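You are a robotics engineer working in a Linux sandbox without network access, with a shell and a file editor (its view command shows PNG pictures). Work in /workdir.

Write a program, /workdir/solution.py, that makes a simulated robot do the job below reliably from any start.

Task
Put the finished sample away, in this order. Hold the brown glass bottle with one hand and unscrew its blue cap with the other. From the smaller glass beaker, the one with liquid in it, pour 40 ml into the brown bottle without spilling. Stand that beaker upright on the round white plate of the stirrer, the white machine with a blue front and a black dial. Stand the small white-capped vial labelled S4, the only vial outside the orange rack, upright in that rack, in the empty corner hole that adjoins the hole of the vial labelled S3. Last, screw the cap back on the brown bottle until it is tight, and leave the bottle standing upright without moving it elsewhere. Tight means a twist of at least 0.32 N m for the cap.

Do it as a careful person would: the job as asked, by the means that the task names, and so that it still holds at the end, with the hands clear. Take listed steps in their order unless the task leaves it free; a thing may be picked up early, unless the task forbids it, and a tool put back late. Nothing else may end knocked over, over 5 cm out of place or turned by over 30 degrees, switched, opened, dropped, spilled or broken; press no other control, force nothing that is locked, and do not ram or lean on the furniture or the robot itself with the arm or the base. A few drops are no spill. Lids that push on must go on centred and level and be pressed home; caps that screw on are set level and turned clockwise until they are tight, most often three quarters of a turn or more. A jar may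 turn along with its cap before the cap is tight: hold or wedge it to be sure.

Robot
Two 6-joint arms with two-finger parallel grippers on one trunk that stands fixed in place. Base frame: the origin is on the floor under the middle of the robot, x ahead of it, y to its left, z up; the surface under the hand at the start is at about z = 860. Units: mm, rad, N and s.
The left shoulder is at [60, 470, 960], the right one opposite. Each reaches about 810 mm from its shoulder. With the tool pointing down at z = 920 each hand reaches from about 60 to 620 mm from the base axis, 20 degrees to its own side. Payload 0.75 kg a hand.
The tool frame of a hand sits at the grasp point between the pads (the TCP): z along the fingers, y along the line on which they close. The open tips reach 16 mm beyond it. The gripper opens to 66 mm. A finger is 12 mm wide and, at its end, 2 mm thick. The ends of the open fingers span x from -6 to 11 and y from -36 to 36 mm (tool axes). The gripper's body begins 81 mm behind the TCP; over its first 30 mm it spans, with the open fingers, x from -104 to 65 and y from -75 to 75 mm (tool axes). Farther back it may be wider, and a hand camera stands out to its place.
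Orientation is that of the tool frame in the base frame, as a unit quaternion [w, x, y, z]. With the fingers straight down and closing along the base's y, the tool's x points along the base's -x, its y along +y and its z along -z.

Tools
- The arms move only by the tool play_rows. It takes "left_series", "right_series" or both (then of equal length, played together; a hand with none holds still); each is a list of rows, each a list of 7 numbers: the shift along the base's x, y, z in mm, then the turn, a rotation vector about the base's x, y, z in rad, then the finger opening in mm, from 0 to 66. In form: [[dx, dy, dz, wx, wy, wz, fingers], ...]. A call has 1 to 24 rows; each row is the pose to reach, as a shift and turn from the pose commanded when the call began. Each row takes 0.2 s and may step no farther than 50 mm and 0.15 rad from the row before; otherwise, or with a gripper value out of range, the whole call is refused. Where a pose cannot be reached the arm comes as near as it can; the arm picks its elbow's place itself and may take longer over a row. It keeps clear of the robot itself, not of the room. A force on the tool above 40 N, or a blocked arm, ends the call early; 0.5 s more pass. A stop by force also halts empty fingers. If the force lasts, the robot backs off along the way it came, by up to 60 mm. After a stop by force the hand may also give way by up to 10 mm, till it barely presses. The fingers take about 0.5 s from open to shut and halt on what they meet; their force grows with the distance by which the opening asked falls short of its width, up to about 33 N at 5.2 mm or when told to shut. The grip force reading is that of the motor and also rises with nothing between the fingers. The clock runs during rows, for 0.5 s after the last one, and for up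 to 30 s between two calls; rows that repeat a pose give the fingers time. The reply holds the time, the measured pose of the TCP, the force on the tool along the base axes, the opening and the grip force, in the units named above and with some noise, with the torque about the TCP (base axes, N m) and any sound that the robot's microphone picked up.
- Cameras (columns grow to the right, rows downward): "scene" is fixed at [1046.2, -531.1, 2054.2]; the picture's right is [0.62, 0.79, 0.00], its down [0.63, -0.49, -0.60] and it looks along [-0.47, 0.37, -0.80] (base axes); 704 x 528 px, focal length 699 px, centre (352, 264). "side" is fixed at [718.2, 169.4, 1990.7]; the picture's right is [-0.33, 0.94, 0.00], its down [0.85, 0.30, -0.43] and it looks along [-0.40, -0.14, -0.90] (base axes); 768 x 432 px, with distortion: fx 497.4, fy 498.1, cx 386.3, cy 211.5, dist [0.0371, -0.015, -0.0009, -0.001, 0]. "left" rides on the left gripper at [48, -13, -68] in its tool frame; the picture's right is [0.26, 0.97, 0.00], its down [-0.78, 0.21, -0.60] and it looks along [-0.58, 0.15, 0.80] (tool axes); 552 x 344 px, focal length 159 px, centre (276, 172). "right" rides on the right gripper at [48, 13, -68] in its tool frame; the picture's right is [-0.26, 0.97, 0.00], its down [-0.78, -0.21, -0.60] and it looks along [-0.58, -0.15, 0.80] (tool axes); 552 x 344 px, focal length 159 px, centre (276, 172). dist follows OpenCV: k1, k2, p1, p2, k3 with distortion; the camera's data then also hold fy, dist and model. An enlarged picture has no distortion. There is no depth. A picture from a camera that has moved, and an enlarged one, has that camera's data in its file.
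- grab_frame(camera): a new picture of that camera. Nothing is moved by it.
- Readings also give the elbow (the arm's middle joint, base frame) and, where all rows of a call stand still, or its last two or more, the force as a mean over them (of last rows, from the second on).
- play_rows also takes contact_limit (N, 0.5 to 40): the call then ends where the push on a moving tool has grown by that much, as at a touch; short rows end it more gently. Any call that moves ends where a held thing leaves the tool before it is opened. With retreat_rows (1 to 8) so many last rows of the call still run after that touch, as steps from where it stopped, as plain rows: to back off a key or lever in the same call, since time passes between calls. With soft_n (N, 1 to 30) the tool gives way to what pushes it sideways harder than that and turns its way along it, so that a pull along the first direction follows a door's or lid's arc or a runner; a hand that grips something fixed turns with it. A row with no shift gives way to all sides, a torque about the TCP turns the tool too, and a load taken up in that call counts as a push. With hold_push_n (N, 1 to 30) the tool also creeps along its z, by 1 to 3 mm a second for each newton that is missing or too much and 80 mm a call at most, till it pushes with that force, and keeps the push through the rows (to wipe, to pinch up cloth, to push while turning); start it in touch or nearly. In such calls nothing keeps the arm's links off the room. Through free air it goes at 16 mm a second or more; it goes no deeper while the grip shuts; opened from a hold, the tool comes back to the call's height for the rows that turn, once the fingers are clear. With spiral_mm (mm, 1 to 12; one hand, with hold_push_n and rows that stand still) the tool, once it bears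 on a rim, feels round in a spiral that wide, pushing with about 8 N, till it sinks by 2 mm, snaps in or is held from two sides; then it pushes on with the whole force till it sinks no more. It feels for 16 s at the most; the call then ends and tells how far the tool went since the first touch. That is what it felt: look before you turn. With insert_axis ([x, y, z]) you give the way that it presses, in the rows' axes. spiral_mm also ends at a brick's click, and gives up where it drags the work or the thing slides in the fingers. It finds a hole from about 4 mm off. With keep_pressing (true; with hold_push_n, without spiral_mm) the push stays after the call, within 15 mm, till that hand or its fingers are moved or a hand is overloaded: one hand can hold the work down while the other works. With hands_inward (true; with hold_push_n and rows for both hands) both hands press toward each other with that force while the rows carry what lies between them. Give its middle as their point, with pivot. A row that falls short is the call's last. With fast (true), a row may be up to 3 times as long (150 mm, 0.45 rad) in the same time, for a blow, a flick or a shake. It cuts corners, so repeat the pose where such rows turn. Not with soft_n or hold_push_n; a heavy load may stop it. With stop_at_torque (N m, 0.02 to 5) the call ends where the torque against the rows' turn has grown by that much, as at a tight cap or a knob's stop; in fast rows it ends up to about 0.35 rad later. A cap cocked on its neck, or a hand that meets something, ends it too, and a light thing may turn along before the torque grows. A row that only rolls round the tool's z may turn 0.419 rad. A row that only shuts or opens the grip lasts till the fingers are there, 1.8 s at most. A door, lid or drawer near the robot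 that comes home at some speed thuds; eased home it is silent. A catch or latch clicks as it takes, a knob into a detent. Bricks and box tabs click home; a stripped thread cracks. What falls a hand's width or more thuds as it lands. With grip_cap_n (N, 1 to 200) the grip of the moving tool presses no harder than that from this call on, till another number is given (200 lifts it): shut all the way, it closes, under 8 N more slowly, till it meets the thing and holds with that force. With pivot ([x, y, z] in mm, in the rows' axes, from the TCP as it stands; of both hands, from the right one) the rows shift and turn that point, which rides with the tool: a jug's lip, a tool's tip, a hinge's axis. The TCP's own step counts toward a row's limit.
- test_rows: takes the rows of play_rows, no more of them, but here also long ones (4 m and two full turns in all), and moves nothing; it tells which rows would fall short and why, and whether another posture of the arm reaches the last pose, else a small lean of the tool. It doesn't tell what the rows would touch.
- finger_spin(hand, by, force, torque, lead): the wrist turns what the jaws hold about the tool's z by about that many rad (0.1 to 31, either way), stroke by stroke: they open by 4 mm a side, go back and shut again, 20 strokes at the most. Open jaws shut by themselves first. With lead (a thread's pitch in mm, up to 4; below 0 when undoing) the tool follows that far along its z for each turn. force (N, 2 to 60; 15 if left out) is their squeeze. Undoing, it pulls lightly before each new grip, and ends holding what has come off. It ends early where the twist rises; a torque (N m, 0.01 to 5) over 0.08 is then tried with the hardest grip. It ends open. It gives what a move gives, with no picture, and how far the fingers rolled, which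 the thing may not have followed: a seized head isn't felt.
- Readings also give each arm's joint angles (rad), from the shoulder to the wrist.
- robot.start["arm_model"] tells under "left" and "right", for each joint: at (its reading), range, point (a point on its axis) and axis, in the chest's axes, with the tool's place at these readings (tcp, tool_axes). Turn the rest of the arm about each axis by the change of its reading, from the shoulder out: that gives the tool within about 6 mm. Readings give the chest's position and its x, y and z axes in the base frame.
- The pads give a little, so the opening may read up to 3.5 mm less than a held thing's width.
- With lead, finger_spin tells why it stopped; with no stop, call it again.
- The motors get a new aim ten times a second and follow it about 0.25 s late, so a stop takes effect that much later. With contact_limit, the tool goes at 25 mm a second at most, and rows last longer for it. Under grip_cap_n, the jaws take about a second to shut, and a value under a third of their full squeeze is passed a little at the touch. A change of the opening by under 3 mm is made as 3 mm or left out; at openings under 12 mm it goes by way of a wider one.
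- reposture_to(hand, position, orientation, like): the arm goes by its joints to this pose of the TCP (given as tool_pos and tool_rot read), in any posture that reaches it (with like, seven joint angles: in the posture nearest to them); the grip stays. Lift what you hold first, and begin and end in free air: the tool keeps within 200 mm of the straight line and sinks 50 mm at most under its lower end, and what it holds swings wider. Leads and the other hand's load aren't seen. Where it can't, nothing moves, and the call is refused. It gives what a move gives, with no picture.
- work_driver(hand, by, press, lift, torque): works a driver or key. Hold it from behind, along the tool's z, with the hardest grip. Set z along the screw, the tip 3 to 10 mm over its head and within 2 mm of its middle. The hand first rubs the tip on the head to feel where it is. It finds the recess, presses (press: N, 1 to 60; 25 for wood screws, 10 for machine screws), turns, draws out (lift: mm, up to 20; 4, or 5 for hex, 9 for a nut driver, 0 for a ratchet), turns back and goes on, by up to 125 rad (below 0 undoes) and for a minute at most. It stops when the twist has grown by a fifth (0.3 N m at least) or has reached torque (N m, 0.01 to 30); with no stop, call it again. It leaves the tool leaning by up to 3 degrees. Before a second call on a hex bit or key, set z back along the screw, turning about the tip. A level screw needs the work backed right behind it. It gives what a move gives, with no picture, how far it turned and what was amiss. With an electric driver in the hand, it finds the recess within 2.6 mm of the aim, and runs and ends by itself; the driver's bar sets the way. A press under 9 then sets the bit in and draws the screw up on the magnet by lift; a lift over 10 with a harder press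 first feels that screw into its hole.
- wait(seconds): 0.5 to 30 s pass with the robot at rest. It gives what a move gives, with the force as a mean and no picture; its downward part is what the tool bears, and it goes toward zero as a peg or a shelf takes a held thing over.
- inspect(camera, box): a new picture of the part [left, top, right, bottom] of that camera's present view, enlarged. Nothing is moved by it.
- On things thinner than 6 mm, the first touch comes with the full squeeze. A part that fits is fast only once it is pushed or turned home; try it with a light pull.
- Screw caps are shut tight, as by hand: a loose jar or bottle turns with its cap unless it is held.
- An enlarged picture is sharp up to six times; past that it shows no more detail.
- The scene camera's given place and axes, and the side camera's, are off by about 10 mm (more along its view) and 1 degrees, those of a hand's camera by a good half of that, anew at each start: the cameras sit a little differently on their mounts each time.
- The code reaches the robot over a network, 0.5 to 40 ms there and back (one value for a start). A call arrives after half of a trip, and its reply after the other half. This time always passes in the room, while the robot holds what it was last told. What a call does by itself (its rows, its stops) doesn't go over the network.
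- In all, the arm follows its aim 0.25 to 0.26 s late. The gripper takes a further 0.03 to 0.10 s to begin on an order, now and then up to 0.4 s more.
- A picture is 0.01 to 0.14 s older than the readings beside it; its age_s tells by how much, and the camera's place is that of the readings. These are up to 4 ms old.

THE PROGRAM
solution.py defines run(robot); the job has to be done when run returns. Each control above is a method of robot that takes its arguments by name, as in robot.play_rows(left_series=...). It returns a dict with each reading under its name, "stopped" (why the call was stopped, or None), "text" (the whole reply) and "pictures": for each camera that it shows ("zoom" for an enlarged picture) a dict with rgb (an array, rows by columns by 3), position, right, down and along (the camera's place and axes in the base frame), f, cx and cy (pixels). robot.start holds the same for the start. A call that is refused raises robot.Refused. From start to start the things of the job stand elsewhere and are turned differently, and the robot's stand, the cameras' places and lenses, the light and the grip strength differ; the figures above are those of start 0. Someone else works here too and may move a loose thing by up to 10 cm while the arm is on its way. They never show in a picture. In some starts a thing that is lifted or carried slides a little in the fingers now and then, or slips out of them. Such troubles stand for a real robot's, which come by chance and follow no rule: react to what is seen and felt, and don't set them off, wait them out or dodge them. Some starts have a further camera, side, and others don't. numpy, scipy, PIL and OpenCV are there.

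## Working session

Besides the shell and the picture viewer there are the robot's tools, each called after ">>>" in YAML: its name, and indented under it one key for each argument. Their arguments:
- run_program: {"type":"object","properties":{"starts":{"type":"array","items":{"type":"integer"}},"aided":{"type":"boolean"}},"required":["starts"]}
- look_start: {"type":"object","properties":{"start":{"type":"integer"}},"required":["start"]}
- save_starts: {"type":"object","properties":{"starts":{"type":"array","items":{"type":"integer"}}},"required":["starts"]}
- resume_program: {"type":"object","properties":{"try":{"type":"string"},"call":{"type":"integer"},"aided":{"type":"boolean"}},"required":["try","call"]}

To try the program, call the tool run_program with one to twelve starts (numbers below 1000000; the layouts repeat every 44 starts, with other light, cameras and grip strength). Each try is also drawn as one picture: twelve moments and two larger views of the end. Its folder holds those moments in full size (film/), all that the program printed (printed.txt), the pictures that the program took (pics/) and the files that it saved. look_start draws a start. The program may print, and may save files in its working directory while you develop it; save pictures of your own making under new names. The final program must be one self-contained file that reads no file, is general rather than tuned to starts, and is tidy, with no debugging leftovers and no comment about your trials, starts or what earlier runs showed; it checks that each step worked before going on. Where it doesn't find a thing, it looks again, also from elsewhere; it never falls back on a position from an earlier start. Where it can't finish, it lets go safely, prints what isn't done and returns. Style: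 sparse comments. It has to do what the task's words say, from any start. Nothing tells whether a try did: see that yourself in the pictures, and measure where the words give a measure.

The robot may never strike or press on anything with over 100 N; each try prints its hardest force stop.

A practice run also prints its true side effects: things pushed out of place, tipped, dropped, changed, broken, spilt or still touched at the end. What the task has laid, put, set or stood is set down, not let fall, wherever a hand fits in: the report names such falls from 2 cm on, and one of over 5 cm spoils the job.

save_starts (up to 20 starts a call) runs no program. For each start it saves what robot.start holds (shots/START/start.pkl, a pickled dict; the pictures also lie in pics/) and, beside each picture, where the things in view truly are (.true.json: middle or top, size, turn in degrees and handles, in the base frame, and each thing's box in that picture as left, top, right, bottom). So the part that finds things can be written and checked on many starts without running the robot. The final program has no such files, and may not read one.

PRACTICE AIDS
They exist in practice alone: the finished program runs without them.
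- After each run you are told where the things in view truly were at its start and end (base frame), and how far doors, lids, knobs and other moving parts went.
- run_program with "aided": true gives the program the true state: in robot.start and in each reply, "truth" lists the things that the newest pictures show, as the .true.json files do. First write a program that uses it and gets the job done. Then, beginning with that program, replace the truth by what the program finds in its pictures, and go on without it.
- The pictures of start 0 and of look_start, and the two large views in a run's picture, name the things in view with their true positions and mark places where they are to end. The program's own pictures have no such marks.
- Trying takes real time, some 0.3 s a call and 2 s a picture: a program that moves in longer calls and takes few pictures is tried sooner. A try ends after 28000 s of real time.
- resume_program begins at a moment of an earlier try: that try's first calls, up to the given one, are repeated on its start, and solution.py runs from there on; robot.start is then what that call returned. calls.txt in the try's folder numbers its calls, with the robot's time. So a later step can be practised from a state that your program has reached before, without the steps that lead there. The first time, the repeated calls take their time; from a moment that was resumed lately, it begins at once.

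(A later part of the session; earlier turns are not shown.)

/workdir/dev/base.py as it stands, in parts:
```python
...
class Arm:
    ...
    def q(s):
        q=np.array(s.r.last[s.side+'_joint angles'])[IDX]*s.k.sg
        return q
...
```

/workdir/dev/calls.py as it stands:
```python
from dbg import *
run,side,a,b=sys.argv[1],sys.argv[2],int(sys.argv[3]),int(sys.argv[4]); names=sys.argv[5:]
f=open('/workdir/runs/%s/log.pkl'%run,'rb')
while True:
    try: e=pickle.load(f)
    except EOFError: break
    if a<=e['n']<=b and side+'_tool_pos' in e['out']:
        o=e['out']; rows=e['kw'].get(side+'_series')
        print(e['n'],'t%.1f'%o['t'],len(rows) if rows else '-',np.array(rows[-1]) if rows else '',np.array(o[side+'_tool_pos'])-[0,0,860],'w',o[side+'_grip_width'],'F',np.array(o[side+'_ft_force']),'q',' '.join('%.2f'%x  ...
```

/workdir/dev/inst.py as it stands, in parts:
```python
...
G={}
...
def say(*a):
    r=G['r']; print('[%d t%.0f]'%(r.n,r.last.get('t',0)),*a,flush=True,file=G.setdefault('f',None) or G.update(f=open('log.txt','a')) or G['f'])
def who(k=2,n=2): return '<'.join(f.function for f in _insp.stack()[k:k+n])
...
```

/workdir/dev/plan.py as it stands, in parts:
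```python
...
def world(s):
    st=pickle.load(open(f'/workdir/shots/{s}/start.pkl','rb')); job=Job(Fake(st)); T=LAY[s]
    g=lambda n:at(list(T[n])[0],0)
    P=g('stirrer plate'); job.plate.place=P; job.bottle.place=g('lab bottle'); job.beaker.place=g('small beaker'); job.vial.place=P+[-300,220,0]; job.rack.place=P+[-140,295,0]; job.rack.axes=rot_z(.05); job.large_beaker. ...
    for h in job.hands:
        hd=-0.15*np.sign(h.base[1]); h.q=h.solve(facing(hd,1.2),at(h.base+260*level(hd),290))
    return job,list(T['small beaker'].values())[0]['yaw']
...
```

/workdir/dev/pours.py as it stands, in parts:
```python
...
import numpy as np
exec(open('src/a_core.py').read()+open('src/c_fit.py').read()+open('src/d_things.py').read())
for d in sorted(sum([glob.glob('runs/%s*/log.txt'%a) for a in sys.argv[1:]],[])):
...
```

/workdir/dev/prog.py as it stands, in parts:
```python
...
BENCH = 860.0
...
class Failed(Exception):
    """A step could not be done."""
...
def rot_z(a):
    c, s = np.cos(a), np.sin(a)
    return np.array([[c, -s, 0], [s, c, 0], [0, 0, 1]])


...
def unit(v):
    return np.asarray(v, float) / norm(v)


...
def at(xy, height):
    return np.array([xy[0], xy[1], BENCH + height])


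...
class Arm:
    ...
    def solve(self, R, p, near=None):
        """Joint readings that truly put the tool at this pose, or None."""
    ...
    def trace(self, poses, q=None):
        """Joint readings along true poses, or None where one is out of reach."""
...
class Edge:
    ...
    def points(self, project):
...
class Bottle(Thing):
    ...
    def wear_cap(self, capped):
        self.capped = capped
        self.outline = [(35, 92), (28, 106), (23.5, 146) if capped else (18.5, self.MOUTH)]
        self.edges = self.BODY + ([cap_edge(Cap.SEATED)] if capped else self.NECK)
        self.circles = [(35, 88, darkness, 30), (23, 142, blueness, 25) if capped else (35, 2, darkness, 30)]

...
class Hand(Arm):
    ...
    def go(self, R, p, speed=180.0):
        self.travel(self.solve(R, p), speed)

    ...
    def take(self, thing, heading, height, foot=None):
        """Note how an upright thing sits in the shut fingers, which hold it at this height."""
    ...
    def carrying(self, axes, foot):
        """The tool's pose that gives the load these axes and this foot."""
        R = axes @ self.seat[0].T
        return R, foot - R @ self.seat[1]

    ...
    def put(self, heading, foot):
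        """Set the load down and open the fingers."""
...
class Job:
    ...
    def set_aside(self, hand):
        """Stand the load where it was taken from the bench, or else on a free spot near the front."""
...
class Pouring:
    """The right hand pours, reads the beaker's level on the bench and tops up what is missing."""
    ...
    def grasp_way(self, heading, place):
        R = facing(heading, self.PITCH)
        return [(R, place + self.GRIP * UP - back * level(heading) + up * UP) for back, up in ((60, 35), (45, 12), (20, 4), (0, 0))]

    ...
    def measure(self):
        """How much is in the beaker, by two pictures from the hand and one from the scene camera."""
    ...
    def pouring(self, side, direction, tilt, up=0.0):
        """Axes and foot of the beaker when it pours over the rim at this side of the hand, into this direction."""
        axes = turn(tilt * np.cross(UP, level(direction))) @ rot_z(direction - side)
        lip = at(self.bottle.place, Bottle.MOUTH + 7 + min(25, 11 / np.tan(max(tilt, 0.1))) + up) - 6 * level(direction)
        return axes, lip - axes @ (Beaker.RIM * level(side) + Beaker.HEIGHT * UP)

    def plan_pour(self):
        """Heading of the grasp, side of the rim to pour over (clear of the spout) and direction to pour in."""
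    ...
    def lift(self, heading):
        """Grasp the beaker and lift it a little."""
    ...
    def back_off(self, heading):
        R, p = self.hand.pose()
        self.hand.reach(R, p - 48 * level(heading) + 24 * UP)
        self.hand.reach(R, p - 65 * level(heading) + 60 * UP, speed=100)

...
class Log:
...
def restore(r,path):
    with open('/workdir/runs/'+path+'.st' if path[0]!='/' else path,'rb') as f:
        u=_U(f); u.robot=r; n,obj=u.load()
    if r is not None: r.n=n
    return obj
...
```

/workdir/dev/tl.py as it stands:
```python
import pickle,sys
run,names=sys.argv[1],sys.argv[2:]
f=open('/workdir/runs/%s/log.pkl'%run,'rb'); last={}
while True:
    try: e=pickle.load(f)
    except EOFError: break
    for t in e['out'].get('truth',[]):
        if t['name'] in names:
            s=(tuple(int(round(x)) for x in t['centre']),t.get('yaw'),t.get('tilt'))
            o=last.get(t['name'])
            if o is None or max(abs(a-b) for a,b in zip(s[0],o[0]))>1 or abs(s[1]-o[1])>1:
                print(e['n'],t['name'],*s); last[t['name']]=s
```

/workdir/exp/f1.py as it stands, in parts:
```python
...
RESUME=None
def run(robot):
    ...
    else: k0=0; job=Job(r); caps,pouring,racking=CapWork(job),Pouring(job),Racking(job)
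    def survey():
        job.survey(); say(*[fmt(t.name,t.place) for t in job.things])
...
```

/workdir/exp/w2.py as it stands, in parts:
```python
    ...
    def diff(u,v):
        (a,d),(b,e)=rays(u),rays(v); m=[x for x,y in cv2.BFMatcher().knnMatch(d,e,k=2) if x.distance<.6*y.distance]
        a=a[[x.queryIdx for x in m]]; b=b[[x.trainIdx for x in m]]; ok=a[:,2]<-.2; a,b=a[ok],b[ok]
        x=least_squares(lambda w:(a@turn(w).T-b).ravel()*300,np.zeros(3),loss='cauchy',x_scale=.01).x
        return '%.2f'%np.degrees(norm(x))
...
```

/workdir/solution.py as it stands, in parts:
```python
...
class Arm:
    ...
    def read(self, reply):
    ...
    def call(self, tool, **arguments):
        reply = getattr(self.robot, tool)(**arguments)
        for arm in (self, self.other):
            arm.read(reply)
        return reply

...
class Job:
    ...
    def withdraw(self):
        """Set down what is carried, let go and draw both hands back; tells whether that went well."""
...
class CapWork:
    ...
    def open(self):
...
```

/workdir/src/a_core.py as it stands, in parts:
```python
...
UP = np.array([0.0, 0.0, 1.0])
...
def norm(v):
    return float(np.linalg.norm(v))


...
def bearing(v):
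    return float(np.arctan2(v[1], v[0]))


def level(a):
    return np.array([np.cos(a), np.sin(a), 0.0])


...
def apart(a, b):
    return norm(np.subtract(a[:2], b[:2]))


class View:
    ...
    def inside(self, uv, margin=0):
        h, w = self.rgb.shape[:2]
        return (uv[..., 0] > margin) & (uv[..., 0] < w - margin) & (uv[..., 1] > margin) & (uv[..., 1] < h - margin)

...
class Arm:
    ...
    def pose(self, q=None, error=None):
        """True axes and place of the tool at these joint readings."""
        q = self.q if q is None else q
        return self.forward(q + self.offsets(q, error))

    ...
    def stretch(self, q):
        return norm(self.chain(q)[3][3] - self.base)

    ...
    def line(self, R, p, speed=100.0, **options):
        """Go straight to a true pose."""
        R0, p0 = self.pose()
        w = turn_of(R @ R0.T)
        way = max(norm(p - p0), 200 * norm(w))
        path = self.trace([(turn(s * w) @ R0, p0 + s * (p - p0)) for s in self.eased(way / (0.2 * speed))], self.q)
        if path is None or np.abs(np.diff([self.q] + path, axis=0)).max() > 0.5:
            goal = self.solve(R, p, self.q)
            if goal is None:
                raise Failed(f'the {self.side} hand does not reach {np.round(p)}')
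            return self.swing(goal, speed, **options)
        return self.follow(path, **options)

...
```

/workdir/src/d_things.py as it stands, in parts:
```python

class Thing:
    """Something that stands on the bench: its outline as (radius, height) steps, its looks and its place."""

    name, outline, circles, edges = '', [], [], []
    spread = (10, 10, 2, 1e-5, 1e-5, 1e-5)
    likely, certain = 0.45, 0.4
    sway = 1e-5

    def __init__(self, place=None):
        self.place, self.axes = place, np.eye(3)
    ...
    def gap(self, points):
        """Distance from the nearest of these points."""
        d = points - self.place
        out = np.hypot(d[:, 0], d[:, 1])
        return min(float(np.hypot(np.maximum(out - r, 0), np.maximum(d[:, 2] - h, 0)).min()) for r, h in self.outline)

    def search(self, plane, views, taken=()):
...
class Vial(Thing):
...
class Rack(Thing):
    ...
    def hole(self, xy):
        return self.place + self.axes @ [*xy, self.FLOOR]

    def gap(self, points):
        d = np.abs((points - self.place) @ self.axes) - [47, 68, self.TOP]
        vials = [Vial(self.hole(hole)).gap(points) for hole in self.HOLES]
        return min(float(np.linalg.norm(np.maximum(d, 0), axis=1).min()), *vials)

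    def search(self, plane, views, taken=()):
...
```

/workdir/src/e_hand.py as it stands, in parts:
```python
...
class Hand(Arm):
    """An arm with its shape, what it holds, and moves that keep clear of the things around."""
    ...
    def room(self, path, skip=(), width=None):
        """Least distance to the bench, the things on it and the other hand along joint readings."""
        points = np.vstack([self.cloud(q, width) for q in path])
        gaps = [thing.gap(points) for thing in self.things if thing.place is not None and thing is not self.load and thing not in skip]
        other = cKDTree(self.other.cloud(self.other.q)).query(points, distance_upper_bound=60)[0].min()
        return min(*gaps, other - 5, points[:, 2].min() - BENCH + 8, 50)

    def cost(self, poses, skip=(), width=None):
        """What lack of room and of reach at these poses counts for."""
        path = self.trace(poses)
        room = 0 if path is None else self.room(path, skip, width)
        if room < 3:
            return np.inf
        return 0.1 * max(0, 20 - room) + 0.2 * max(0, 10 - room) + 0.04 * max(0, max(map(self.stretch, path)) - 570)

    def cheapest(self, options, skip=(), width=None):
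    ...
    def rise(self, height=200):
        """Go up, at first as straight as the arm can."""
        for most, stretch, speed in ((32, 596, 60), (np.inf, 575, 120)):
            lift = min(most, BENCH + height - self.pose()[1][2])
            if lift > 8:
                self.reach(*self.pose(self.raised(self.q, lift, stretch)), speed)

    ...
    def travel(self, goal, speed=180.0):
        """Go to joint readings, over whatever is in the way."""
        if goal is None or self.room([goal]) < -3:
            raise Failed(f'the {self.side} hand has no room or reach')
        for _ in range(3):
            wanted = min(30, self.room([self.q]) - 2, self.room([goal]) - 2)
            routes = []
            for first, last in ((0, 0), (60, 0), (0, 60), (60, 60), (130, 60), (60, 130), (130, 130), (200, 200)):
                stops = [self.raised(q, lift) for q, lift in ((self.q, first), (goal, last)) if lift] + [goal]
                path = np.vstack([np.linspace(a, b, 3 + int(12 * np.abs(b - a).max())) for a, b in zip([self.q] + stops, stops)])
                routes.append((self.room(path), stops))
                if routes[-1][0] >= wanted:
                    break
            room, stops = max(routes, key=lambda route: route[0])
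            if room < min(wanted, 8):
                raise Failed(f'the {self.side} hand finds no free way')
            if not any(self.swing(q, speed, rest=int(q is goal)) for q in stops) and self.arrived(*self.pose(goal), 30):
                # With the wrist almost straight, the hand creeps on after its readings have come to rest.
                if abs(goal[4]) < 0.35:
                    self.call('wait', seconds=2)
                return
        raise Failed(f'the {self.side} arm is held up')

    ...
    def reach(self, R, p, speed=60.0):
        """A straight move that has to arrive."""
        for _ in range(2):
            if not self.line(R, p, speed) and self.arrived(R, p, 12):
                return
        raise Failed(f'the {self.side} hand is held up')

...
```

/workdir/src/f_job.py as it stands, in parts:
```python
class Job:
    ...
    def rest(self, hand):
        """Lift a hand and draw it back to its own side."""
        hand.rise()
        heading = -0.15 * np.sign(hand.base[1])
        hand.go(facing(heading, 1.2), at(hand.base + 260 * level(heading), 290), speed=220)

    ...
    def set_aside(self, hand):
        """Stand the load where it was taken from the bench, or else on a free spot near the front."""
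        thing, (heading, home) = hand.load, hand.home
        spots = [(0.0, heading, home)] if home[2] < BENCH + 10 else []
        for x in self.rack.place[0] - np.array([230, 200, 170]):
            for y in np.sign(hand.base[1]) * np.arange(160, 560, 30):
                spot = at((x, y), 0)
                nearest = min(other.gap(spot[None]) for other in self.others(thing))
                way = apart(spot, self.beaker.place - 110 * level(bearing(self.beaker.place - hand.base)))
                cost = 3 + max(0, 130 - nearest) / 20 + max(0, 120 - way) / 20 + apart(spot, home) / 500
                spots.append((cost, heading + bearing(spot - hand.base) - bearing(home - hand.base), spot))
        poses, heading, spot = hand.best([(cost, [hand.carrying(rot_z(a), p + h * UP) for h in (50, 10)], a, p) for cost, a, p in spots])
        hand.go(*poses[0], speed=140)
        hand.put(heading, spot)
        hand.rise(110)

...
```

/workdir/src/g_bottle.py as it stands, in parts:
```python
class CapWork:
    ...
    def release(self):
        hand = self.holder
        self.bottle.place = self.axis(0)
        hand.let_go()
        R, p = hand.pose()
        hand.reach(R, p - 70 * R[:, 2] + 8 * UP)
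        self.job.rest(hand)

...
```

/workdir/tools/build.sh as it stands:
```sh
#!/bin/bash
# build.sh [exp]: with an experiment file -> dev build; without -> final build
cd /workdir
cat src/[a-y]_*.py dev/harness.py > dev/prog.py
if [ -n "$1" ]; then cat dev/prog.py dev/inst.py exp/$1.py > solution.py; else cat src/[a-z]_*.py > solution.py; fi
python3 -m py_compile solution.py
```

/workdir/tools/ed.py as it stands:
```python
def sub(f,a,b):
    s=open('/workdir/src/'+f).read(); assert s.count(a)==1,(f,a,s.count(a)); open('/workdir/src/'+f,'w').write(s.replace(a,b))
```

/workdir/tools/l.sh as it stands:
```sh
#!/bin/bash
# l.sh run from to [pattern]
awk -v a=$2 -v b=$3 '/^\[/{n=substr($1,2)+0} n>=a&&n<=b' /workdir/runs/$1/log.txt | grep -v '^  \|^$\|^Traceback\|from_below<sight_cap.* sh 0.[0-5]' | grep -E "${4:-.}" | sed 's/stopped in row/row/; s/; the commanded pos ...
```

```bash
cd /workdir; PYTHONPATH=tools python3 - <<'E'
from ed import sub
sub('d_things.py','''        """Distance from the nearest of these points."""
        d = points - self.place
        out = np.hypot(d[:, 0], d[:, 1])
        return min(float(np.hypot(np.maximum(out - r, 0), np.maximum(d[:, 2] - h, 0)).min()) for r, h in self.outline)
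''','''        """Distance from the nearest of these points, below zero for one inside."""
        d = points - self.place
        spots = np.c_[np.hypot(d[:, 0], d[:, 1]), d[:, 2]]
        return min(least_gap(spots - corner) for corner in self.outline)
''')
sub('d_things.py','''class Thing:
''','''def least_gap(beyond):
    """Of points that lie so far beyond each face of a solid, the least signed distance from it."""
    return float((np.linalg.norm(np.maximum(beyond, 0), axis=1) + np.minimum(beyond.max(1), 0)).min())


class Thing:
''')
sub('d_things.py','''        d = np.abs((points - self.place) @ self.axes) - [47, 68, self.TOP]
        vials = [Vial(self.hole(hole)).gap(points) for hole in self.HOLES]
        return min(float(np.linalg.norm(np.maximum(d, 0), axis=1).min()), *vials)
''','''        vials = [Vial(self.hole(hole)).gap(points) for hole in self.HOLES]
        return min(least_gap(np.abs((points - self.place) @ self.axes) - [47, 68, self.TOP]), *vials)
''')
sub('e_hand.py','''        return 0.1 * max(0, 20 - room) + 0.2 * max(0, 10 - room) + 0.04 * max(0, max(map(self.stretch, path)) - 570)
''','''        stretches = [self.stretch(q) for q in path]
        return (0.1 * max(0, 20 - room) + 0.2 * max(0, 10 - room)
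                + 0.04 * max(0, max(stretches) - 570) + 0.1 * max(0, 115 - min(stretches)))
''')
sub('e_hand.py','''            wanted = min(30, self.room([self.q]) - 2, self.room([goal]) - 2)
            routes = []
            for first, last in ((0, 0), (60, 0), (0, 60), (60, 60), (130, 60), (60, 130), (130, 130), (200, 200)):
''','''            here, there = self.room([self.q]), self.room([goal])
            wanted, routes = min(30, here - 2, there - 2), []
            for first, last in ((0, 0), (60, 0), (0, 60), (60, 60), (130, 60), (60, 130), (130, 130), (200, 200)):
                if (here < 6 and not first) or (there < 6 and not last):
                    continue
''')
sub('a_core.py','''        """Go straight to a true pose."""''','''        """Go straight to a true pose, or by the joints where a straight wrist would have to flip."""''')
sub('a_core.py','''        if path is None or np.abs(np.diff([self.q] + path, axis=0)).max() > 0.5:''','''        if path is None or abs(self.q[4]) < 0.05 or np.abs(np.diff([self.q] + path, axis=0)).max() > 0.5:''')
sub('f_job.py','''                way = apart(spot, self.beaker.place - 110 * level(bearing(self.beaker.place - hand.base)))
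                cost = 3 + max(0, 130 - nearest) / 20 + max(0, 120 - way) / 20 + apart(spot, home) / 500
''','''                # The beaker is grasped from the side, which takes room before it.
                if thing is self.beaker:
                    cramped = 340 - apart(spot, hand.base)
                else:
                    cramped = 120 - apart(spot, self.beaker.place - 110 * level(bearing(self.beaker.place - hand.base)))
                cost = 3 + max(0, 130 - nearest) / 20 + max(0, cramped) / 20 + apart(spot, home) / 500
''')
sub('g_bottle.py','''        hand.reach(R, p - 70 * R[:, 2] + 8 * UP)
        self.job.rest(hand)''','''        hand.reach(R, p + 14 * UP, speed=40)
        hand.reach(R, p - 70 * R[:, 2] + 18 * UP)
        self.job.rest(hand)''')
E
cat >> dev/inst.py <<'E'
_travel=Hand.travel
def travel(s,goal,*a,**k):
    if goal is not None:
        h,t=s.room([s.q]),s.room([goal])
        if min(h,t)<6: say('TIGHT',s.side,who(2,3),'%.1f %.1f'%(h,t))
    return _travel(s,goal,*a,**k)
Hand.travel=travel
E
grep -n "gap(" src/*.py; grep ===== runs/050_start28/log.txt
```

```text
src/d_things.py:3:def least_gap(beyond):
src/d_things.py:25:    def gap(self, points):
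src/d_things.py:29:        return min(least_gap(spots - corner) for corner in self.outline)
src/d_things.py:34:            if score > self.likely and all(other.gap(place[None]) > 0 for other in taken):
src/d_things.py:234:    def gap(self, points):
src/d_things.py:235:        vials = [Vial(self.hole(hole)).gap(points) for hole in self.HOLES]
src/d_things.py:236:        return min(least_gap(np.abs((points - self.place) @ self.axes) - [47, 68, self.TOP]), *vials)
src/e_hand.py:47:        gaps = [thing.gap(points) for thing in self.things if thing.place is not None and thing is not self.load and thing not in skip]
src/f_job.py:116:                nearest = min(other.gap(spot[None]) for other in self.others(thing))
src/i_vial.py:86:        if self.rack.gap(self.vial.place[None]) > 0:
[0 t0] ===== 0 survey
[55 t100] ===== 1 open
[123 t261] ===== 2 pour
```

```bash
cd /workdir; echo "RESUME='050_start28/s2'" > exp/f1.py; tools/build.sh f1; tail -3 solution.py
```

```text
    return _travel(s,goal,*a,**k)
Hand.travel=travel
RESUME='050_start28/s2'
```

>>> resume_program:
  try: "050_start28"
  call: 123
  aided: true

```text
start 28: the program crashed; ended at 261 s after 0 calls; force stops 0; side effects: none; picture: runs/051_start28/film.png
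truly, at the start (base frame, mm): lab bottle middle [319.0, -211.0, 928.0], turned 177.0 degrees; small beaker middle [350.0, -299.0, 896.0], turned -90.0 degrees; stirrer plate top [650.0, -220.0, 930.0], turned -90.0 degrees; sample vial middle [350.0, 0.0, 888.0], turned -90.0 degrees; vial rack back third hole top [533.0, 34.0, 864.0], turned -87.0 degrees; cap middle [319.0, -211.0, 989.0], turned 177.0 degrees; fluorescence detector zero key middle [551.0, 540.0, 992.0], slid to -0.0 (shut 0.0, open 1.0); fluorescence detector read key middle [551.0, 540.0, 961.0], slid to -0.0 (shut 0.0, open 1.0); fluorescence detector ok key middle [550.0, 568.0, 953.0], slid to -0.0 (shut 0.0, open 1.0); cell lid middle [644.0, 411.0, 1059.0], turned to -0.0 degrees (shut 0.0, open 120.0); medium beaker middle [485.0, -210.0, 907.0], turned -70.0 degrees; sponge middle [475.0, -350.0, 873.0]; measuring cylinder middle [490.0, -540.0, 985.0], turned -90.0 degrees; stirrer dial middle [536.0, -259.0, 894.0], turned to 0.0 degrees (shut 0.0, open 180.0); mixer cup middle [580.0, -430.0, 951.0], slid to -0.0 (shut 0.0, open 4.0); glass syringe middle [487.0, 274.0, 865.0], turned 86.0 degrees
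truly, at the end (base frame, mm): lab bottle middle [319.0, -205.0, 928.0], turned 174.0 degrees; small beaker middle [350.0, -299.0, 896.0], turned -90.0 degrees; stirrer plate top [650.0, -220.0, 930.0], turned -90.0 degrees; sample vial middle [350.0, 0.0, 888.0], turned -90.0 degrees; vial rack back third hole top [533.0, 34.0, 864.0], turned -87.0 degrees; medium beaker middle [485.0, -210.0, 907.0], turned -70.0 degrees; cap middle [350.0, -459.0, 873.0], turned 162.0 degrees; sponge middle [475.0, -350.0, 873.0]; vial cap middle [350.0, 0.0, 914.0], turned -90.0 degrees; fluorescence detector zero key middle [551.0, 540.0, 992.0], slid to -0.0 (shut 0.0, open 1.0); stirrer dial middle [536.0, -259.0, 894.0], turned to 0.0 degrees (shut 0.0, open 180.0); fluorescence detector read key middle [551.0, 540.0, 961.0], slid to -0.0 (shut 0.0, open 1.0); stir bar middle [488.0, -111.0, 864.0], turned -70.0 degrees; fluorescence detector ok key middle [550.0, 568.0, 953.0], slid to -0.0 (shut 0.0, open 1.0); cell lid middle [644.0, 411.0, 1059.0], turned to -0.0 degrees (shut 0.0, open 120.0); mixer cup middle [580.0, -430.0, 951.0], slid to -0.0 (shut 0.0, open 4.0)
truly, parts that move: fluorescence detector zero key slides from 0 (shut) to 1 (open) mm: -0 at the start, -0 to -0 on the way, -0 at the end; fluorescence detector read key slides from 0 (shut) to 1 (open) mm: -0 at the start, -0 to -0 on the way, -0 at the end; fluorescence detector ok key slides from 0 (shut) to 1 (open) mm: -0 at the start, -0 to -0 on the way, -0 at the end; cell lid turns from 0 (shut) to 120 (open) degrees: -0 at the start, -0 to -0 on the way, -0 at the end; stirrer dial turns from 0 (shut) to 180 (open) degrees: 0 at the start, 0 to 0 on the way, 0 at the end; mixer cup slides from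 0 (shut) to 4 (open) mm: -0 at the start, -0 to -0 on the way, -0 at the end; spare computer power button slides from 0 (shut) to 2 (open) mm: -0 at the start, -0 to -0 on the way, -0 at the end; spare disc tray slides from 0 (shut) to 140 (open) mm: 0 at the start, 0 to 0 on the way, 0 at the end
Traceback (most recent call last):
KeyError: 'run'
```

```bash
cd /workdir; sed -n '/^RESUME=None/,$p' runs/050_start28/solution.py > exp/f1.py; cp exp/f1.py exp/f1.bak; cat > tools/res.sh <<'E'
#!/bin/bash
# res.sh [state]: set RESUME and build
cd /workdir
if [ -n "$1" ]; then sed -i "1s|.*|RESUME='$1'|" exp/f1.py; else sed -i "1s|.*|RESUME=None|" exp/f1.py; fi
tools/build.sh f1; head -1 exp/f1.py; grep -c '^def run' solution.py
E
chmod +x tools/res.sh; tools/res.sh 050_start28/s2; cat exp/f1.py | head -5
```

```text
RESUME='050_start28/s2'
1
RESUME='050_start28/s2'
def run(robot):
    r=G['r']=Log(robot); G['keep']=True
    if RESUME: k0,(job,caps,pouring,racking)=restore(r,RESUME)
    else: k0=0; job=Job(r); caps,pouring,racking=CapWork(job),Pouring(job),Racking(job)
```

>>> resume_program:
  try: "050_start28"
  call: 123
  aided: true

```text
start 28: the program ran to its end; ended at 741 s after 286 calls; force stops 0; side effects: none; picture: runs/052_start28/film.png
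truly, at the start (base frame, mm): lab bottle middle [319.0, -211.0, 928.0], turned 177.0 degrees; small beaker middle [350.0, -299.0, 896.0], turned -90.0 degrees; stirrer plate top [650.0, -220.0, 930.0], turned -90.0 degrees; sample vial middle [350.0, 0.0, 888.0], turned -90.0 degrees; vial rack back third hole top [533.0, 34.0, 864.0], turned -87.0 degrees; cap middle [319.0, -211.0, 989.0], turned 177.0 degrees; fluorescence detector zero key middle [551.0, 540.0, 992.0], slid to -0.0 (shut 0.0, open 1.0); fluorescence detector read key middle [551.0, 540.0, 961.0], slid to -0.0 (shut 0.0, open 1.0); fluorescence detector ok key middle [550.0, 568.0, 953.0], slid to -0.0 (shut 0.0, open 1.0); cell lid middle [644.0, 411.0, 1059.0], turned to -0.0 degrees (shut 0.0, open 120.0); medium beaker middle [485.0, -210.0, 907.0], turned -70.0 degrees; sponge middle [475.0, -350.0, 873.0]; measuring cylinder middle [490.0, -540.0, 985.0], turned -90.0 degrees; stirrer dial middle [536.0, -259.0, 894.0], turned to 0.0 degrees (shut 0.0, open 180.0); mixer cup middle [580.0, -430.0, 951.0], slid to -0.0 (shut 0.0, open 4.0); glass syringe middle [487.0, 274.0, 865.0], turned 86.0 degrees
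truly, at the end (base frame, mm): lab bottle middle [316.0, -204.0, 928.0], turned 179.0 degrees; small beaker middle [648.0, -216.0, 966.0], turned -136.0 degrees; stirrer plate top [650.0, -220.0, 930.0], turned -90.0 degrees; sample vial middle [535.0, 35.0, 892.0], turned -75.0 degrees; vial rack back third hole top [533.0, 35.0, 864.0], turned -87.0 degrees; measuring cylinder middle [490.0, -540.0, 985.0], turned -90.0 degrees; cap middle [316.0, -204.0, 989.0], turned 126.0 degrees; fluorescence detector zero key middle [551.0, 540.0, 992.0], slid to -0.0 (shut 0.0, open 1.0); fluorescence detector ex key middle [550.0, 560.0, 999.0], slid to -0.0 (shut 0.0, open 1.0); mixer cup middle [580.0, -430.0, 951.0], slid to -0.0 (shut 0.0, open 4.0); fluorescence detector digit three key middle [550.0, 577.0, 999.0], slid to -0.0 (shut 0.0, open 1.0); sponge middle [475.0, -350.0, 873.0]; fluorescence detector read key middle [551.0, 540.0, 961.0], slid to -0.0 (shut 0.0, open 1.0); fluorescence detector ok key middle [550.0, 568.0, 953.0], slid to -0.0 (shut 0.0, open 1.0); cell lid middle [644.0, 411.0, 1059.0], turned to -0.0 degrees (shut 0.0, open 120.0); vortex mixer middle [580.0, -430.0, 899.0], turned -95.0 degrees
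truly, parts that move: fluorescence detector zero key slides from 0 (shut) to 1 (open) mm: -0 at the start, -0 to -0 on the way, -0 at the end; fluorescence detector read key slides from 0 (shut) to 1 (open) mm: -0 at the start, -0 to -0 on the way, -0 at the end; fluorescence detector ok key slides from 0 (shut) to 1 (open) mm: -0 at the start, -0 to -0 on the way, -0 at the end; cell lid turns from 0 (shut) to 120 (open) degrees: -0 at the start, -0 to -0 on the way, -0 at the end; stirrer dial turns from 0 (shut) to 180 (open) degrees: 0 at the start, 0 to 0 on the way, 0 at the end; mixer cup slides from 0 (shut) to 4 (open) mm: -0 at the start, -0 to -0 on the way, -0 at the end; fluorescence detector ex key slides from 0 (shut) to 1 (open) mm: -0 at the start, -0 to -0 on the way, -0 at the end; fluorescence detector digit three key slides from 0 (shut) to 1 (open) mm: -0 at the start, -0 to -0 on the way, -0 at the end
Poured 39.0 ml.
DONE None None None
```

```bash
cd /workdir; W=200 tools/l.sh 052_start28 123 175; grep TIGHT runs/052_start28/log.txt; cd dev; python3 calls.py 050_start28 right 141 146 'small beaker'; python3 calls.py 052_start28 right 141 147 'small beaker'; python3 tl.py 052_start28 'lab bottle'
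```

```text
[123 t261] ===== 2 pour
[125 t262] fit Bottle confirm<confirm<inspect sh 0.70 [311.6 -207.2 1.3] moved [0.2 -0.3 1.3] tilt0.0 err [-7.4 -2.2 1.3]
[129 t267] fit Beaker confirm<inspect<measure sh 0.67 [340.8 -300.7 0.7] moved [0.3 -0.7 0.7] tilt0.0 err [-9.2 -1.7 0.7]
[131 t270] fit Beaker confirm<inspect<measure sh 0.66 [339.9 -302.7 3.1] moved [-0.9 -2. 3.1] tilt0.0 err [-10.1 -3.7 3.1]
[132 t270] fit Beaker confirm<measure<pour sh 0.77 [340.6 -300.4 0.1] moved [0.6 2.3 0.1] tilt0.0 err [-9.4 -1.4 0.1]
[132 t270] fit Beaker confirm<measure<pour sh 0.67 [340.8 -300.7 0.7] moved [0.2 -0.3 0.7] tilt0.0 err [-9.2 -1.7 0.7]
[132 t270] fit Beaker confirm<measure<pour sh 0.66 [339.9 -302.7 3.1] moved [-0.9 -2. 3.1] tilt0.0 err [-10.1 -3.7 3.1]
[136 t277] fit Beaker confirm<lift<pour sh 0.63 [337.3 -296.6 3.6] moved [-2.7 6.2 3.6] tilt0.0 err [-12.7 2.4 3.6]
[146 t291] fit Bottle check_bottle<tip<pour sh 0.38 [311.4 -206. 1.6] moved [-0.1 1.2 0.3] tilt0.0 err [-7.6 -1. 1.6]
[175 t346] fit Beaker confirm<inspect<measure sh 0.65 [338.1 -295.2 1. ] moved [-0.4 -0.6 1. ] tilt0.0 err [-8.9 -2.2 1. ]
141 t286.6 7 [-0.1 -0.9 -0.9 -0.   0.  -0.  66. ] [ 333.1 -277.2   49. ] w 65.9 F [0.2 3.3 1.1] q 0.61 -0.19 2.76 -0.00 -0.44 -0.05  ([350.0, -299.0, 896.0], -90.0, 0)
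142 t288.0 3 [0. 0. 0. 0. 0. 0. 0.] [ 333.2 -277.5   48.9] w 50.8 F [ 3.3  1.1 -0.1] q 0.61 -0.19 2.76 -0.00 -0.44 -0.05  ([347.0, -295.0, 896.0], -90.0, 0)
143 t289.9 7 [ 4.3 -1.7 49.5  0.  -0.  -0.   0. ] [ 335.5 -281.    89.3] w 50.8 F [  2.    3.6 -14.2] q 0.61 -0.37 2.70 0.12 -0.19 -0.18  ([347.0, -295.0, 936.0], -90.0, 1)
145 t292.5 6 [-1.1 -1.1 62.8  0.  -0.  -0.   0. ] [ 336.8 -280.3  151.1] w 0.0 F [2.2 2.  2.5] q 0.61 -0.54 2.57 -0.18 0.10 0.13 stopped in row 6 (right hand): the held thing left ([351.0, -262.0, 896.0], -72.0, 0)
146 t293.6 -  [ 336.7 -280.2  151. ] w 0.0 F [2.3 0.9 1.6] q 0.61 -0.54 2.57 -0.17 0.10 0.12  ([351.0, -262.0, 896.0], -72.0, 0)
142 t286.2 6 [-1.2 -1.2 60.5 -0.  -0.  -0.   0. ] [ 337.4 -276.2  128.2] w 51.0 F [  3.6   3.7 -12. ] q 0.61 -0.48 2.61 0.09 -0.00 -0.15  ([343.0, -281.0, 979.0], -89.0, 1)
143 t288.8 10 [-47.9  46.3  87.   -0.4   0.4   0.2   0. ] [ 291.6 -231.9  224.3] w 51.0 F [-4.7 -7.1 -9.9] q 0.84 -0.41 1.98 -0.08 1.07 0.00  ([295.0, -243.0, 1079.0], -74.0, 28)
144 t290.7 7 [ -5.2   0.8 -63.4  -0.    0.    0.    0. ] [ 285.9 -228.6  166. ] w 51.0 F [ 1.2 -1.5  6.1] q 0.85 -0.39 2.15 -0.07 0.88 -0.01  ([287.0, -237.0, 1021.0], -71.0, 29)
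147 t294.0 11 [  3.8  -2.6 -14.1  -0.3   0.3  -0.    0. ] [ 288.5 -233.   147.9] w 51.0 F [-7.3 -9.1 -6. ] q 0.84 -0.13 1.90 -0.07 1.29 -0.01  ([286.0, -241.0, 1007.0], -63.0, 53)
0 lab bottle (319, -205, 928) 174.0 0
373 lab bottle (317, -204, 928) 175.0 0
386 lab bottle (317, -204, 928) 177.0 1
400 lab bottle (316, -204, 928) 179.0 0
```

```bash
cd /workdir; tail -12 dev/inst.py; python3 - <<'E'
s=open('/workdir/runs/050_start28/solution.py').read()
inst=open('/workdir/dev/inst.py').read().split('_travel=Hand.travel')[0]
i=s.index(inst.strip())+len(inst.strip())
rest=s[i:].lstrip('\n')
a,b=rest.split('RESUME=None\n')
open('/workdir/dev/inst.py','a').write(a)
open('/workdir/exp/f1.py','w').write('RESUME=None\n'+b.replace("    def survey():","    if RESUME and RESUME.endswith('!'): pass\n    def survey():").replace("    if RESUME and RESUME.endswith('!'): pass\n","    if RESUME and r.n!=AT:\n        r.n=AT; job.right.call('wait',seconds=0.5)\n        for h in job.hands: h.aim=h.q\n        job.withdraw()\n").replace("def run(robot):","AT=146\ndef run(robot):"))
print(a[:300])
E
cp dev/inst.py dev/inst.bak; cp exp/f1.py exp/f1.bak; cat exp/f1.py; tools/res.sh 050_start28/s2
```

```text
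    setattr(cls,name,g)
def fmt(*a): return ' '.join('%.2f'%x if isinstance(x,(float,np.floating)) else str(x) for x in a)
def light(job):
    for v in [job.bench.given,job.bench.overview]+[s[1] for s in job.bench.sightings]: v.signals.clear()
    for s in job.bench.sightings: s[1].rgb=s[1].rgb[:1,:1].copy()
_travel=Hand.travel
def travel(s,goal,*a,**k):
    if goal is not None:
        h,t=s.room([s.q]),s.room([goal])
        if min(h,t)<6: say('TIGHT',s.side,who(2,3),'%.1f %.1f'%(h,t))
    return _travel(s,goal,*a,**k)
Hand.travel=travel
watch(Hand,'shut',lambda s,o,*a:fmt(s.side,a[0],s.width,s.pose()[1]-[0,0,BENCH]))
watch(Hand,'ease',lambda s,o,*a:fmt(who(3,1),o,*ft(s),s.carried()[1]-[0,0,BENCH]))
watch(CapWork,'stroke',lambda s,o,*a:fmt(a[0],s.heading(),*ft(s.turner),'tw',s.twist(),s.turner.pose()[1]-[0,0,BENCH],'hw',s.holder.wid
RESUME=None
AT=146
def run(robot):
    r=G['r']=Log(robot); G['keep']=True
    if RESUME: k0,(job,caps,pouring,racking)=restore(r,RESUME)
    else: k0=0; job=Job(r); caps,pouring,racking=CapWork(job),Pouring(job),Racking(job)
    if RESUME and r.n!=AT:
        r.n=AT; job.right.call('wait',seconds=0.5)
        for h in job.hands: h.aim=h.q
        job.withdraw()
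    def survey():
        job.survey(); say(*[fmt(t.name,t.place) for t in job.things])
    steps=[survey,caps.open,pouring.pour,pouring.stand,racking.stow,caps.close]
    for k,step in list(enumerate(steps))[k0:]:
        say('=====',k,step.__name__)
        for _ in range(5):
            try: step(); break
            except Exception as e:
                say(traceback.format_exc()); print('FAIL',step.__name__,r.n,repr(e))
                if not isinstance(e,Failed): return
                if not (job.withdraw() or job.withdraw()): return
        else: return
        light(job); save(r,'s%d'%(k+1),(k+1,(job,caps,pouring,racking)))
    print('DONE',G.get('ml'),G.get('tw'),G.get('screwed'))
RESUME='050_start28/s2'
1
```

>>> resume_program:
  try: "050_start28"
  call: 146
  aided: true

```text
start 28: the program ran to its end; ended at 655 s after 250 calls; force stops 0; side effects: beaker tipped; spilled 50 ml or g; spilled 6 ml, which were soaked up; beaker was dropped, not set down; something was spilt; picture: runs/053_start28/film.png
truly, at the start (base frame, mm): lab bottle middle [319.0, -211.0, 928.0], turned 177.0 degrees; small beaker middle [350.0, -299.0, 896.0], turned -90.0 degrees; stirrer plate top [650.0, -220.0, 930.0], turned -90.0 degrees; sample vial middle [350.0, 0.0, 888.0], turned -90.0 degrees; vial rack back third hole top [533.0, 34.0, 864.0], turned -87.0 degrees; cap middle [319.0, -211.0, 989.0], turned 177.0 degrees; fluorescence detector zero key middle [551.0, 540.0, 992.0], slid to -0.0 (shut 0.0, open 1.0); fluorescence detector read key middle [551.0, 540.0, 961.0], slid to -0.0 (shut 0.0, open 1.0); fluorescence detector ok key middle [550.0, 568.0, 953.0], slid to -0.0 (shut 0.0, open 1.0); cell lid middle [644.0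, 411.0, 1059.0], turned to -0.0 degrees (shut 0.0, open 120.0); medium beaker middle [485.0, -210.0, 907.0], turned -70.0 degrees; sponge middle [475.0, -350.0, 873.0]; measuring cylinder middle [490.0, -540.0, 985.0], turned -90.0 degrees; stirrer dial middle [536.0, -259.0, 894.0], turned to 0.0 degrees (shut 0.0, open 180.0); mixer cup middle [580.0, -430.0, 951.0], slid to -0.0 (shut 0.0, open 4.0); glass syringe middle [487.0, 274.0, 865.0], turned 86.0 degrees
truly, at the end (base frame, mm): lab bottle middle [319.0, -205.0, 928.0], turned 174.0 degrees; small beaker middle [382.0, -249.0, 885.0], turned -55.0 degrees; stirrer plate top [650.0, -220.0, 930.0], turned -90.0 degrees; sample vial middle [350.0, 0.0, 888.0], turned -90.0 degrees; vial rack back third hole top [533.0, 34.0, 864.0], turned -87.0 degrees; cap middle [350.0, -459.0, 873.0], turned 162.0 degrees; measuring cylinder middle [490.0, -540.0, 985.0], turned -90.0 degrees; fluorescence detector zero key middle [551.0, 540.0, 992.0], slid to -0.0 (shut 0.0, open 1.0); fluorescence detector ex key middle [550.0, 560.0, 999.0], slid to -0.0 (shut 0.0, open 1.0); fluorescence detector digit three key middle [550.0, 577.0, 999.0], slid to -0.0 (shut 0.0, open 1.0); mixer cup middle [580.0, -430.0, 951.0], slid to -0.0 (shut 0.0, open 4.0); fluorescence detector read key middle [551.0, 540.0, 961.0], slid to -0.0 (shut 0.0, open 1.0); sponge middle [475.0, -350.0, 873.0]; fluorescence detector ok key middle [550.0, 568.0, 953.0], slid to -0.0 (shut 0.0, open 1.0); cell lid middle [644.0, 411.0, 1059.0], turned to -0.0 degrees (shut 0.0, open 120.0); vortex mixer middle [580.0, -430.0, 899.0], turned -95.0 degrees
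truly, parts that move: fluorescence detector zero key slides from 0 (shut) to 1 (open) mm: -0 at the start, -0 to -0 on the way, -0 at the end; fluorescence detector read key slides from 0 (shut) to 1 (open) mm: -0 at the start, -0 to -0 on the way, -0 at the end; fluorescence detector ok key slides from 0 (shut) to 1 (open) mm: -0 at the start, -0 to -0 on the way, -0 at the end; cell lid turns from 0 (shut) to 120 (open) degrees: -0 at the start, -0 to -0 on the way, -0 at the end; stirrer dial turns from 0 (shut) to 180 (open) degrees: 0 at the start, 0 to 0 on the way, 0 at the end; mixer cup slides from 0 (shut) to 4 (open) mm: -0 at the start, -0 to -0 on the way, -0 at the end; fluorescence detector ex key slides from 0 (shut) to 1 (open) mm: -0 at the start, -0 to -0 on the way, -0 at the end; fluorescence detector digit three key slides from 0 (shut) to 1 (open) mm: -0 at the start, -0 to -0 on the way, -0 at the end
FAIL pour 197 Failed('the small beaker is not to be found')
FAIL pour 245 Failed('the small beaker is not to be found')
FAIL pour 293 Failed('the small beaker is not to be found')
FAIL pour 343 Failed('the small beaker is not to be found')
FAIL pour 392 Failed('the small beaker is not to be found')
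```

```bash
cd /workdir; cat > exp/t1.py <<'E'
RESUME='050_start28/s2'
def run(robot):
    r=G['r']=Log(robot); G['keep']=True
    k0,(job,caps,pouring,racking)=restore(r,RESUME)
    hand=job.right
    pouring.measure(); heading,side,direction=pouring.plan_pour(); pouring.lift(heading)
    spot=at(job.bottle.place+64.5*level(-1.07),0)
    hand.reach(*hand.carrying(rot_z(heading+.3),spot+30*UP)); hand.put(heading+.3,spot); pouring.back_off(heading+.3)
    cb=pouring.check_bottle
    def once():
        del pouring.check_bottle
        raise Failed('test')
    pouring.check_bottle=once
    for step in (pouring.pour,pouring.stand):
        for _ in range(4):
            try: step(); break
            except Exception as e:
                say(traceback.format_exc()); print('FAIL',step.__name__,r.n,repr(e))
                if not isinstance(e,Failed): return
                if not (job.withdraw() or job.withdraw()): return
    print('DONE',G.get('ml'))
E
tools/build.sh t1
```

```text
(no output)
```

>>> resume_program:
  try: "050_start28"
  call: 123
  aided: true

```text
start 28: the program ran to its end; ended at 613 s after 214 calls; force stops 0; side effects: none; picture: runs/054_start28/film.png
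truly, at the start (base frame, mm): lab bottle middle [319.0, -211.0, 928.0], turned 177.0 degrees; small beaker middle [350.0, -299.0, 896.0], turned -90.0 degrees; stirrer plate top [650.0, -220.0, 930.0], turned -90.0 degrees; sample vial middle [350.0, 0.0, 888.0], turned -90.0 degrees; vial rack back third hole top [533.0, 34.0, 864.0], turned -87.0 degrees; cap middle [319.0, -211.0, 989.0], turned 177.0 degrees; fluorescence detector zero key middle [551.0, 540.0, 992.0], slid to -0.0 (shut 0.0, open 1.0); fluorescence detector read key middle [551.0, 540.0, 961.0], slid to -0.0 (shut 0.0, open 1.0); fluorescence detector ok key middle [550.0, 568.0, 953.0], slid to -0.0 (shut 0.0, open 1.0); cell lid middle [644.0, 411.0, 1059.0], turned to -0.0 degrees (shut 0.0, open 120.0); medium beaker middle [485.0, -210.0, 907.0], turned -70.0 degrees; sponge middle [475.0, -350.0, 873.0]; measuring cylinder middle [490.0, -540.0, 985.0], turned -90.0 degrees; stirrer dial middle [536.0, -259.0, 894.0], turned to 0.0 degrees (shut 0.0, open 180.0); mixer cup middle [580.0, -430.0, 951.0], slid to -0.0 (shut 0.0, open 4.0); glass syringe middle [487.0, 274.0, 865.0], turned 86.0 degrees
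truly, at the end (base frame, mm): lab bottle middle [314.0, -194.0, 928.0], turned 172.0 degrees; small beaker middle [650.0, -214.0, 966.0], turned -141.0 degrees; stirrer plate top [650.0, -220.0, 930.0], turned -90.0 degrees; sample vial middle [350.0, 0.0, 888.0], turned -90.0 degrees; vial rack back third hole top [533.0, 34.0, 864.0], turned -87.0 degrees; cap middle [350.0, -459.0, 873.0], turned 162.0 degrees; measuring cylinder middle [490.0, -540.0, 985.0], turned -90.0 degrees; fluorescence detector zero key middle [551.0, 540.0, 992.0], slid to -0.0 (shut 0.0, open 1.0); fluorescence detector ex key middle [550.0, 560.0, 999.0], slid to -0.0 (shut 0.0, open 1.0); fluorescence detector digit three key middle [550.0, 577.0, 999.0], slid to -0.0 (shut 0.0, open 1.0); mixer cup middle [580.0, -430.0, 951.0], slid to -0.0 (shut 0.0, open 4.0); fluorescence detector read key middle [551.0, 540.0, 961.0], slid to -0.0 (shut 0.0, open 1.0); sponge middle [475.0, -350.0, 873.0]; fluorescence detector ok key middle [550.0, 568.0, 953.0], slid to -0.0 (shut 0.0, open 1.0); cell lid middle [644.0, 411.0, 1059.0], turned to -0.0 degrees (shut 0.0, open 120.0); vortex mixer middle [580.0, -430.0, 899.0], turned -95.0 degrees
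truly, parts that move: fluorescence detector zero key slides from 0 (shut) to 1 (open) mm: -0 at the start, -0 to -0 on the way, -0 at the end; fluorescence detector read key slides from 0 (shut) to 1 (open) mm: -0 at the start, -0 to -0 on the way, -0 at the end; fluorescence detector ok key slides from 0 (shut) to 1 (open) mm: -0 at the start, -0 to -0 on the way, -0 at the end; cell lid turns from 0 (shut) to 120 (open) degrees: -0 at the start, -0 to -0 on the way, -0 at the end; stirrer dial turns from 0 (shut) to 180 (open) degrees: 0 at the start, 0 to 0 on the way, 0 at the end; mixer cup slides from 0 (shut) to 4 (open) mm: -0 at the start, -0 to -0 on the way, -0 at the end; fluorescence detector ex key slides from 0 (shut) to 1 (open) mm: -0 at the start, -0 to -0 on the way, -0 at the end; fluorescence detector digit three key slides from 0 (shut) to 1 (open) mm: -0 at the start, -0 to -0 on the way, -0 at the end
searched brown bottle 160
FAIL pour 180 Failed('test')
Poured 40.2 ml.
DONE [56.1, 56.4, 56.2, 17.9, 16.2]
```

```bash
cd /workdir; W=170 tools/l.sh 054_start28 140 340 'TIGHT|shut|ease|plan_pour|Failed|check_b|Pouring.tip'; cd dev; python3 tl.py 054_start28 'lab bottle'
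```

```text
[147 t297] ease put 16.91 [2.1 -2.6 -2.9] T+0.13 [344. -261.8 2.2]
[168 t324] Pouring.plan_pour 1.53 -0.50 0.34 spout 1.83
[174 t335] shut right small beaker 49.80 [347.4 -259.3 39.4]
<run_path>.Failed: test
[193 t367] ease put 16.28 [-1.8 1.6 4.7] T-0.08 [346.6 -258.3 3.8]
[209 t390] Pouring.plan_pour 1.54 -0.75 0.09 spout 1.66
[216 t402] shut right small beaker 49.80 [348. -256.1 40.9]
[223 t412] fit Bottle check_bottle<tip<g sh 0.62 [306.4 -196.3 2.3] moved [-0.7 -0.3 0.5] tilt0.0 err [-7.6 -2.3 2.3]
[231 t433] Pouring.tip 53.29 76.67 75.81
[242 t453] ease put 15.43 [0.1 -0.4 0.3] T+0.02 [347.9 -254.9 3.7]
[253 t467] Pouring.plan_pour 1.54 -0.75 0.09 spout 1.83
[259 t478] shut right small beaker 49.60 [348.2 -253.9 40.6]
[266 t488] fit Bottle check_bottle<tip<g sh 0.60 [306.8 -196.2 2.1] moved [-0.3 -0.2 0.4] tilt0.0 err [-7.2 -2.2 2.1]
[273 t506] Pouring.tip 70.81 77.75 78.21
[285 t528] ease put 16.53 [6.8 0.6 0.2] T+0.09 [348.5 -252.3 5. ]
[312 t568] shut right small beaker 49.50 [348.7 -249.5 41.1]
[329 t600] ease put 14.09 [-4.8 -1.4 4.3] T-0.02 [643.2 -224.7 72.8]
0 lab bottle (319, -205, 928) 174.0 0
142 lab bottle (319, -203, 928) 176.0 0
146 lab bottle (319, -202, 928) 178.0 0
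149 lab bottle (314, -194, 928) 172.0 0
```

```bash
cd /workdir/dev; cat > aside.py <<'E'
from plan import *
for s in (28,12,26,34,3,22,13,36):
    job,yaw=world(s); L,R=job.hands; job.bottle.wear_cap(False); p=Pouring(job); p.spout=np.radians(yaw+180)
    job.cap.place=at((job.rack.place[0]-170,-430),0)
    job.beaker.place=at(job.bottle.place+63*unit(job.beaker.place-job.bottle.place),0)
    try: h,side,d=p.plan_pour()
    except Failed as e: print(s,e); continue
    R.q=R.solve(*p.grasp_way(h,job.beaker.place)[-1]); R.width=51; R.take(job.beaker,h,38); R.q=R.solve(*R.carrying(rot_z(h),job.beaker.place+40*UP))
    legs=[]
    def swing(q,*a,**k):
        legs.append('%.0f/z%.0f'%(R.room(np.linspace(R.q,q,15)),R.pose(q)[1][2]-860)); R.q=q
    R.swing=swing; R.call=lambda *a,**k:None
    R.go(*R.carrying(*p.pouring(side,d,.5,20))); legs.append('|')
    def put(hd,spot): job.beaker.place=spot; R.load=None
    R.put=put; R.rise=lambda *a:None
    job.set_aside(R); R.width=66
    h2,side,d=p.plan_pour()
    print(s,legs,job.beaker.place,'d%d'%apart(job.beaker.place,R.base),'st%d'%min(map(R.stretch,R.trace(p.grasp_way(h2,job.beaker.place)))))
E
python3 aside.py
```

```text
28 ['-1/z208', '22/z228', '12/z168', '|', '12/z228', '19/z88'] [ 340. -550.  860.] d291 st128
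12 ['0/z138', '2/z228', '18/z168', '|', '18/z228', '30/z88'] [ 360. -280.  860.] d355 st157
26 ['-1/z208', '20/z228', '18/z168', '|', '17/z88'] [ 390. -550.  860.] d339 st145Traceback (most recent call last):
  File "/workdir/dev/aside.py", line 13, in <module>
    R.go(*R.carrying(*p.pouring(side,d,.5,20))); legs.append('|')
    ~~~~^^^^^^^^^^^^^^^^^^^^^^^^^^^^^^^^^^^^^^^
  File "/workdir/dev/prog.py", line 1185, in go
    self.travel(self.solve(R, p), speed)
    ~~~~~~~~~~~^^^^^^^^^^^^^^^^^^^^^^^^^
  File "/workdir/dev/prog.py", line 1176, in travel
    raise Failed(f'the {self.side} hand finds no free way')
prog.Failed: the right hand finds no free way
```

```bash
cd /workdir; PYTHONPATH=tools python3 - <<'E'
from ed import sub
sub('e_hand.py','''        for _ in range(3):
            here, there = self.room([self.q]), self.room([goal])
            wanted, routes = min(30, here - 2, there - 2), []
            for first, last in ((0, 0), (60, 0), (0, 60), (60, 60), (130, 60), (60, 130), (130, 130), (200, 200)):
                if (here < 6 and not first) or (there < 6 and not last):
                    continue
''','''        if self.room([self.q]) < 6:
            self.rise(self.pose()[1][2] - BENCH + 90)
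        for _ in range(3):
            wanted, routes = min(30, self.room([self.q]) - 2, self.room([goal]) - 2), []
            for first, last in ((0, 0), (60, 0), (0, 60), (60, 60), (130, 60), (60, 130), (130, 130), (200, 200)):
''')
E
tools/res.sh; cd dev; sed -i 's/    R.swing=swing;/    def reach(Rr,pp,*a): R.q=R.solve(Rr,pp,R.q); legs.append("up")\n    R.reach=reach; R.swing=swing;/; s/R.put=put; R.rise=lambda \*a:None/R.put=put/' aside.py; python3 aside.py
```

```text
RESUME=None
1
28 ['up', 'up', '17/z228', '33/z228', '12/z168', '|', '12/z228', '19/z88', 'up'] [ 340. -550.  860.] d291 st128
12 ['up', 'up', '17/z228', '18/z168', '|', '18/z228', '30/z88', 'up'] [ 360. -280.  860.] d355 st157
26 ['up', 'up', '17/z228', '15/z168', '|', '17/z88', 'up'] [ 390. -550.  860.] d339 st145
34 ['up', 'up', '18/z228', '34/z228', '18/z168', '|', '18/z228', '29/z88', 'up'] [ 390. -250.  860.] d396 st193
3 ['up', 'up', '16/z228', '18/z168', '|', '17/z88', 'up'] [ 340. -280.  860.] d338 st144
22 ['up', 'up', '16/z228', '18/z168', '|', '18/z88', 'up'] [ 340. -280.  860.] d338 st144
13 ['up', 'up', '17/z228', '50/z228', '18/z168', '|', '18/z148', '50/z88', 'up'] [ 360. -160.  860.] d431 st225
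36 ['up', 'up', '16/z228', '49/z228', '18/z168', '|', '18/z228', '19/z88', 'up'] [ 340. -280.  860.] d338 st144
```

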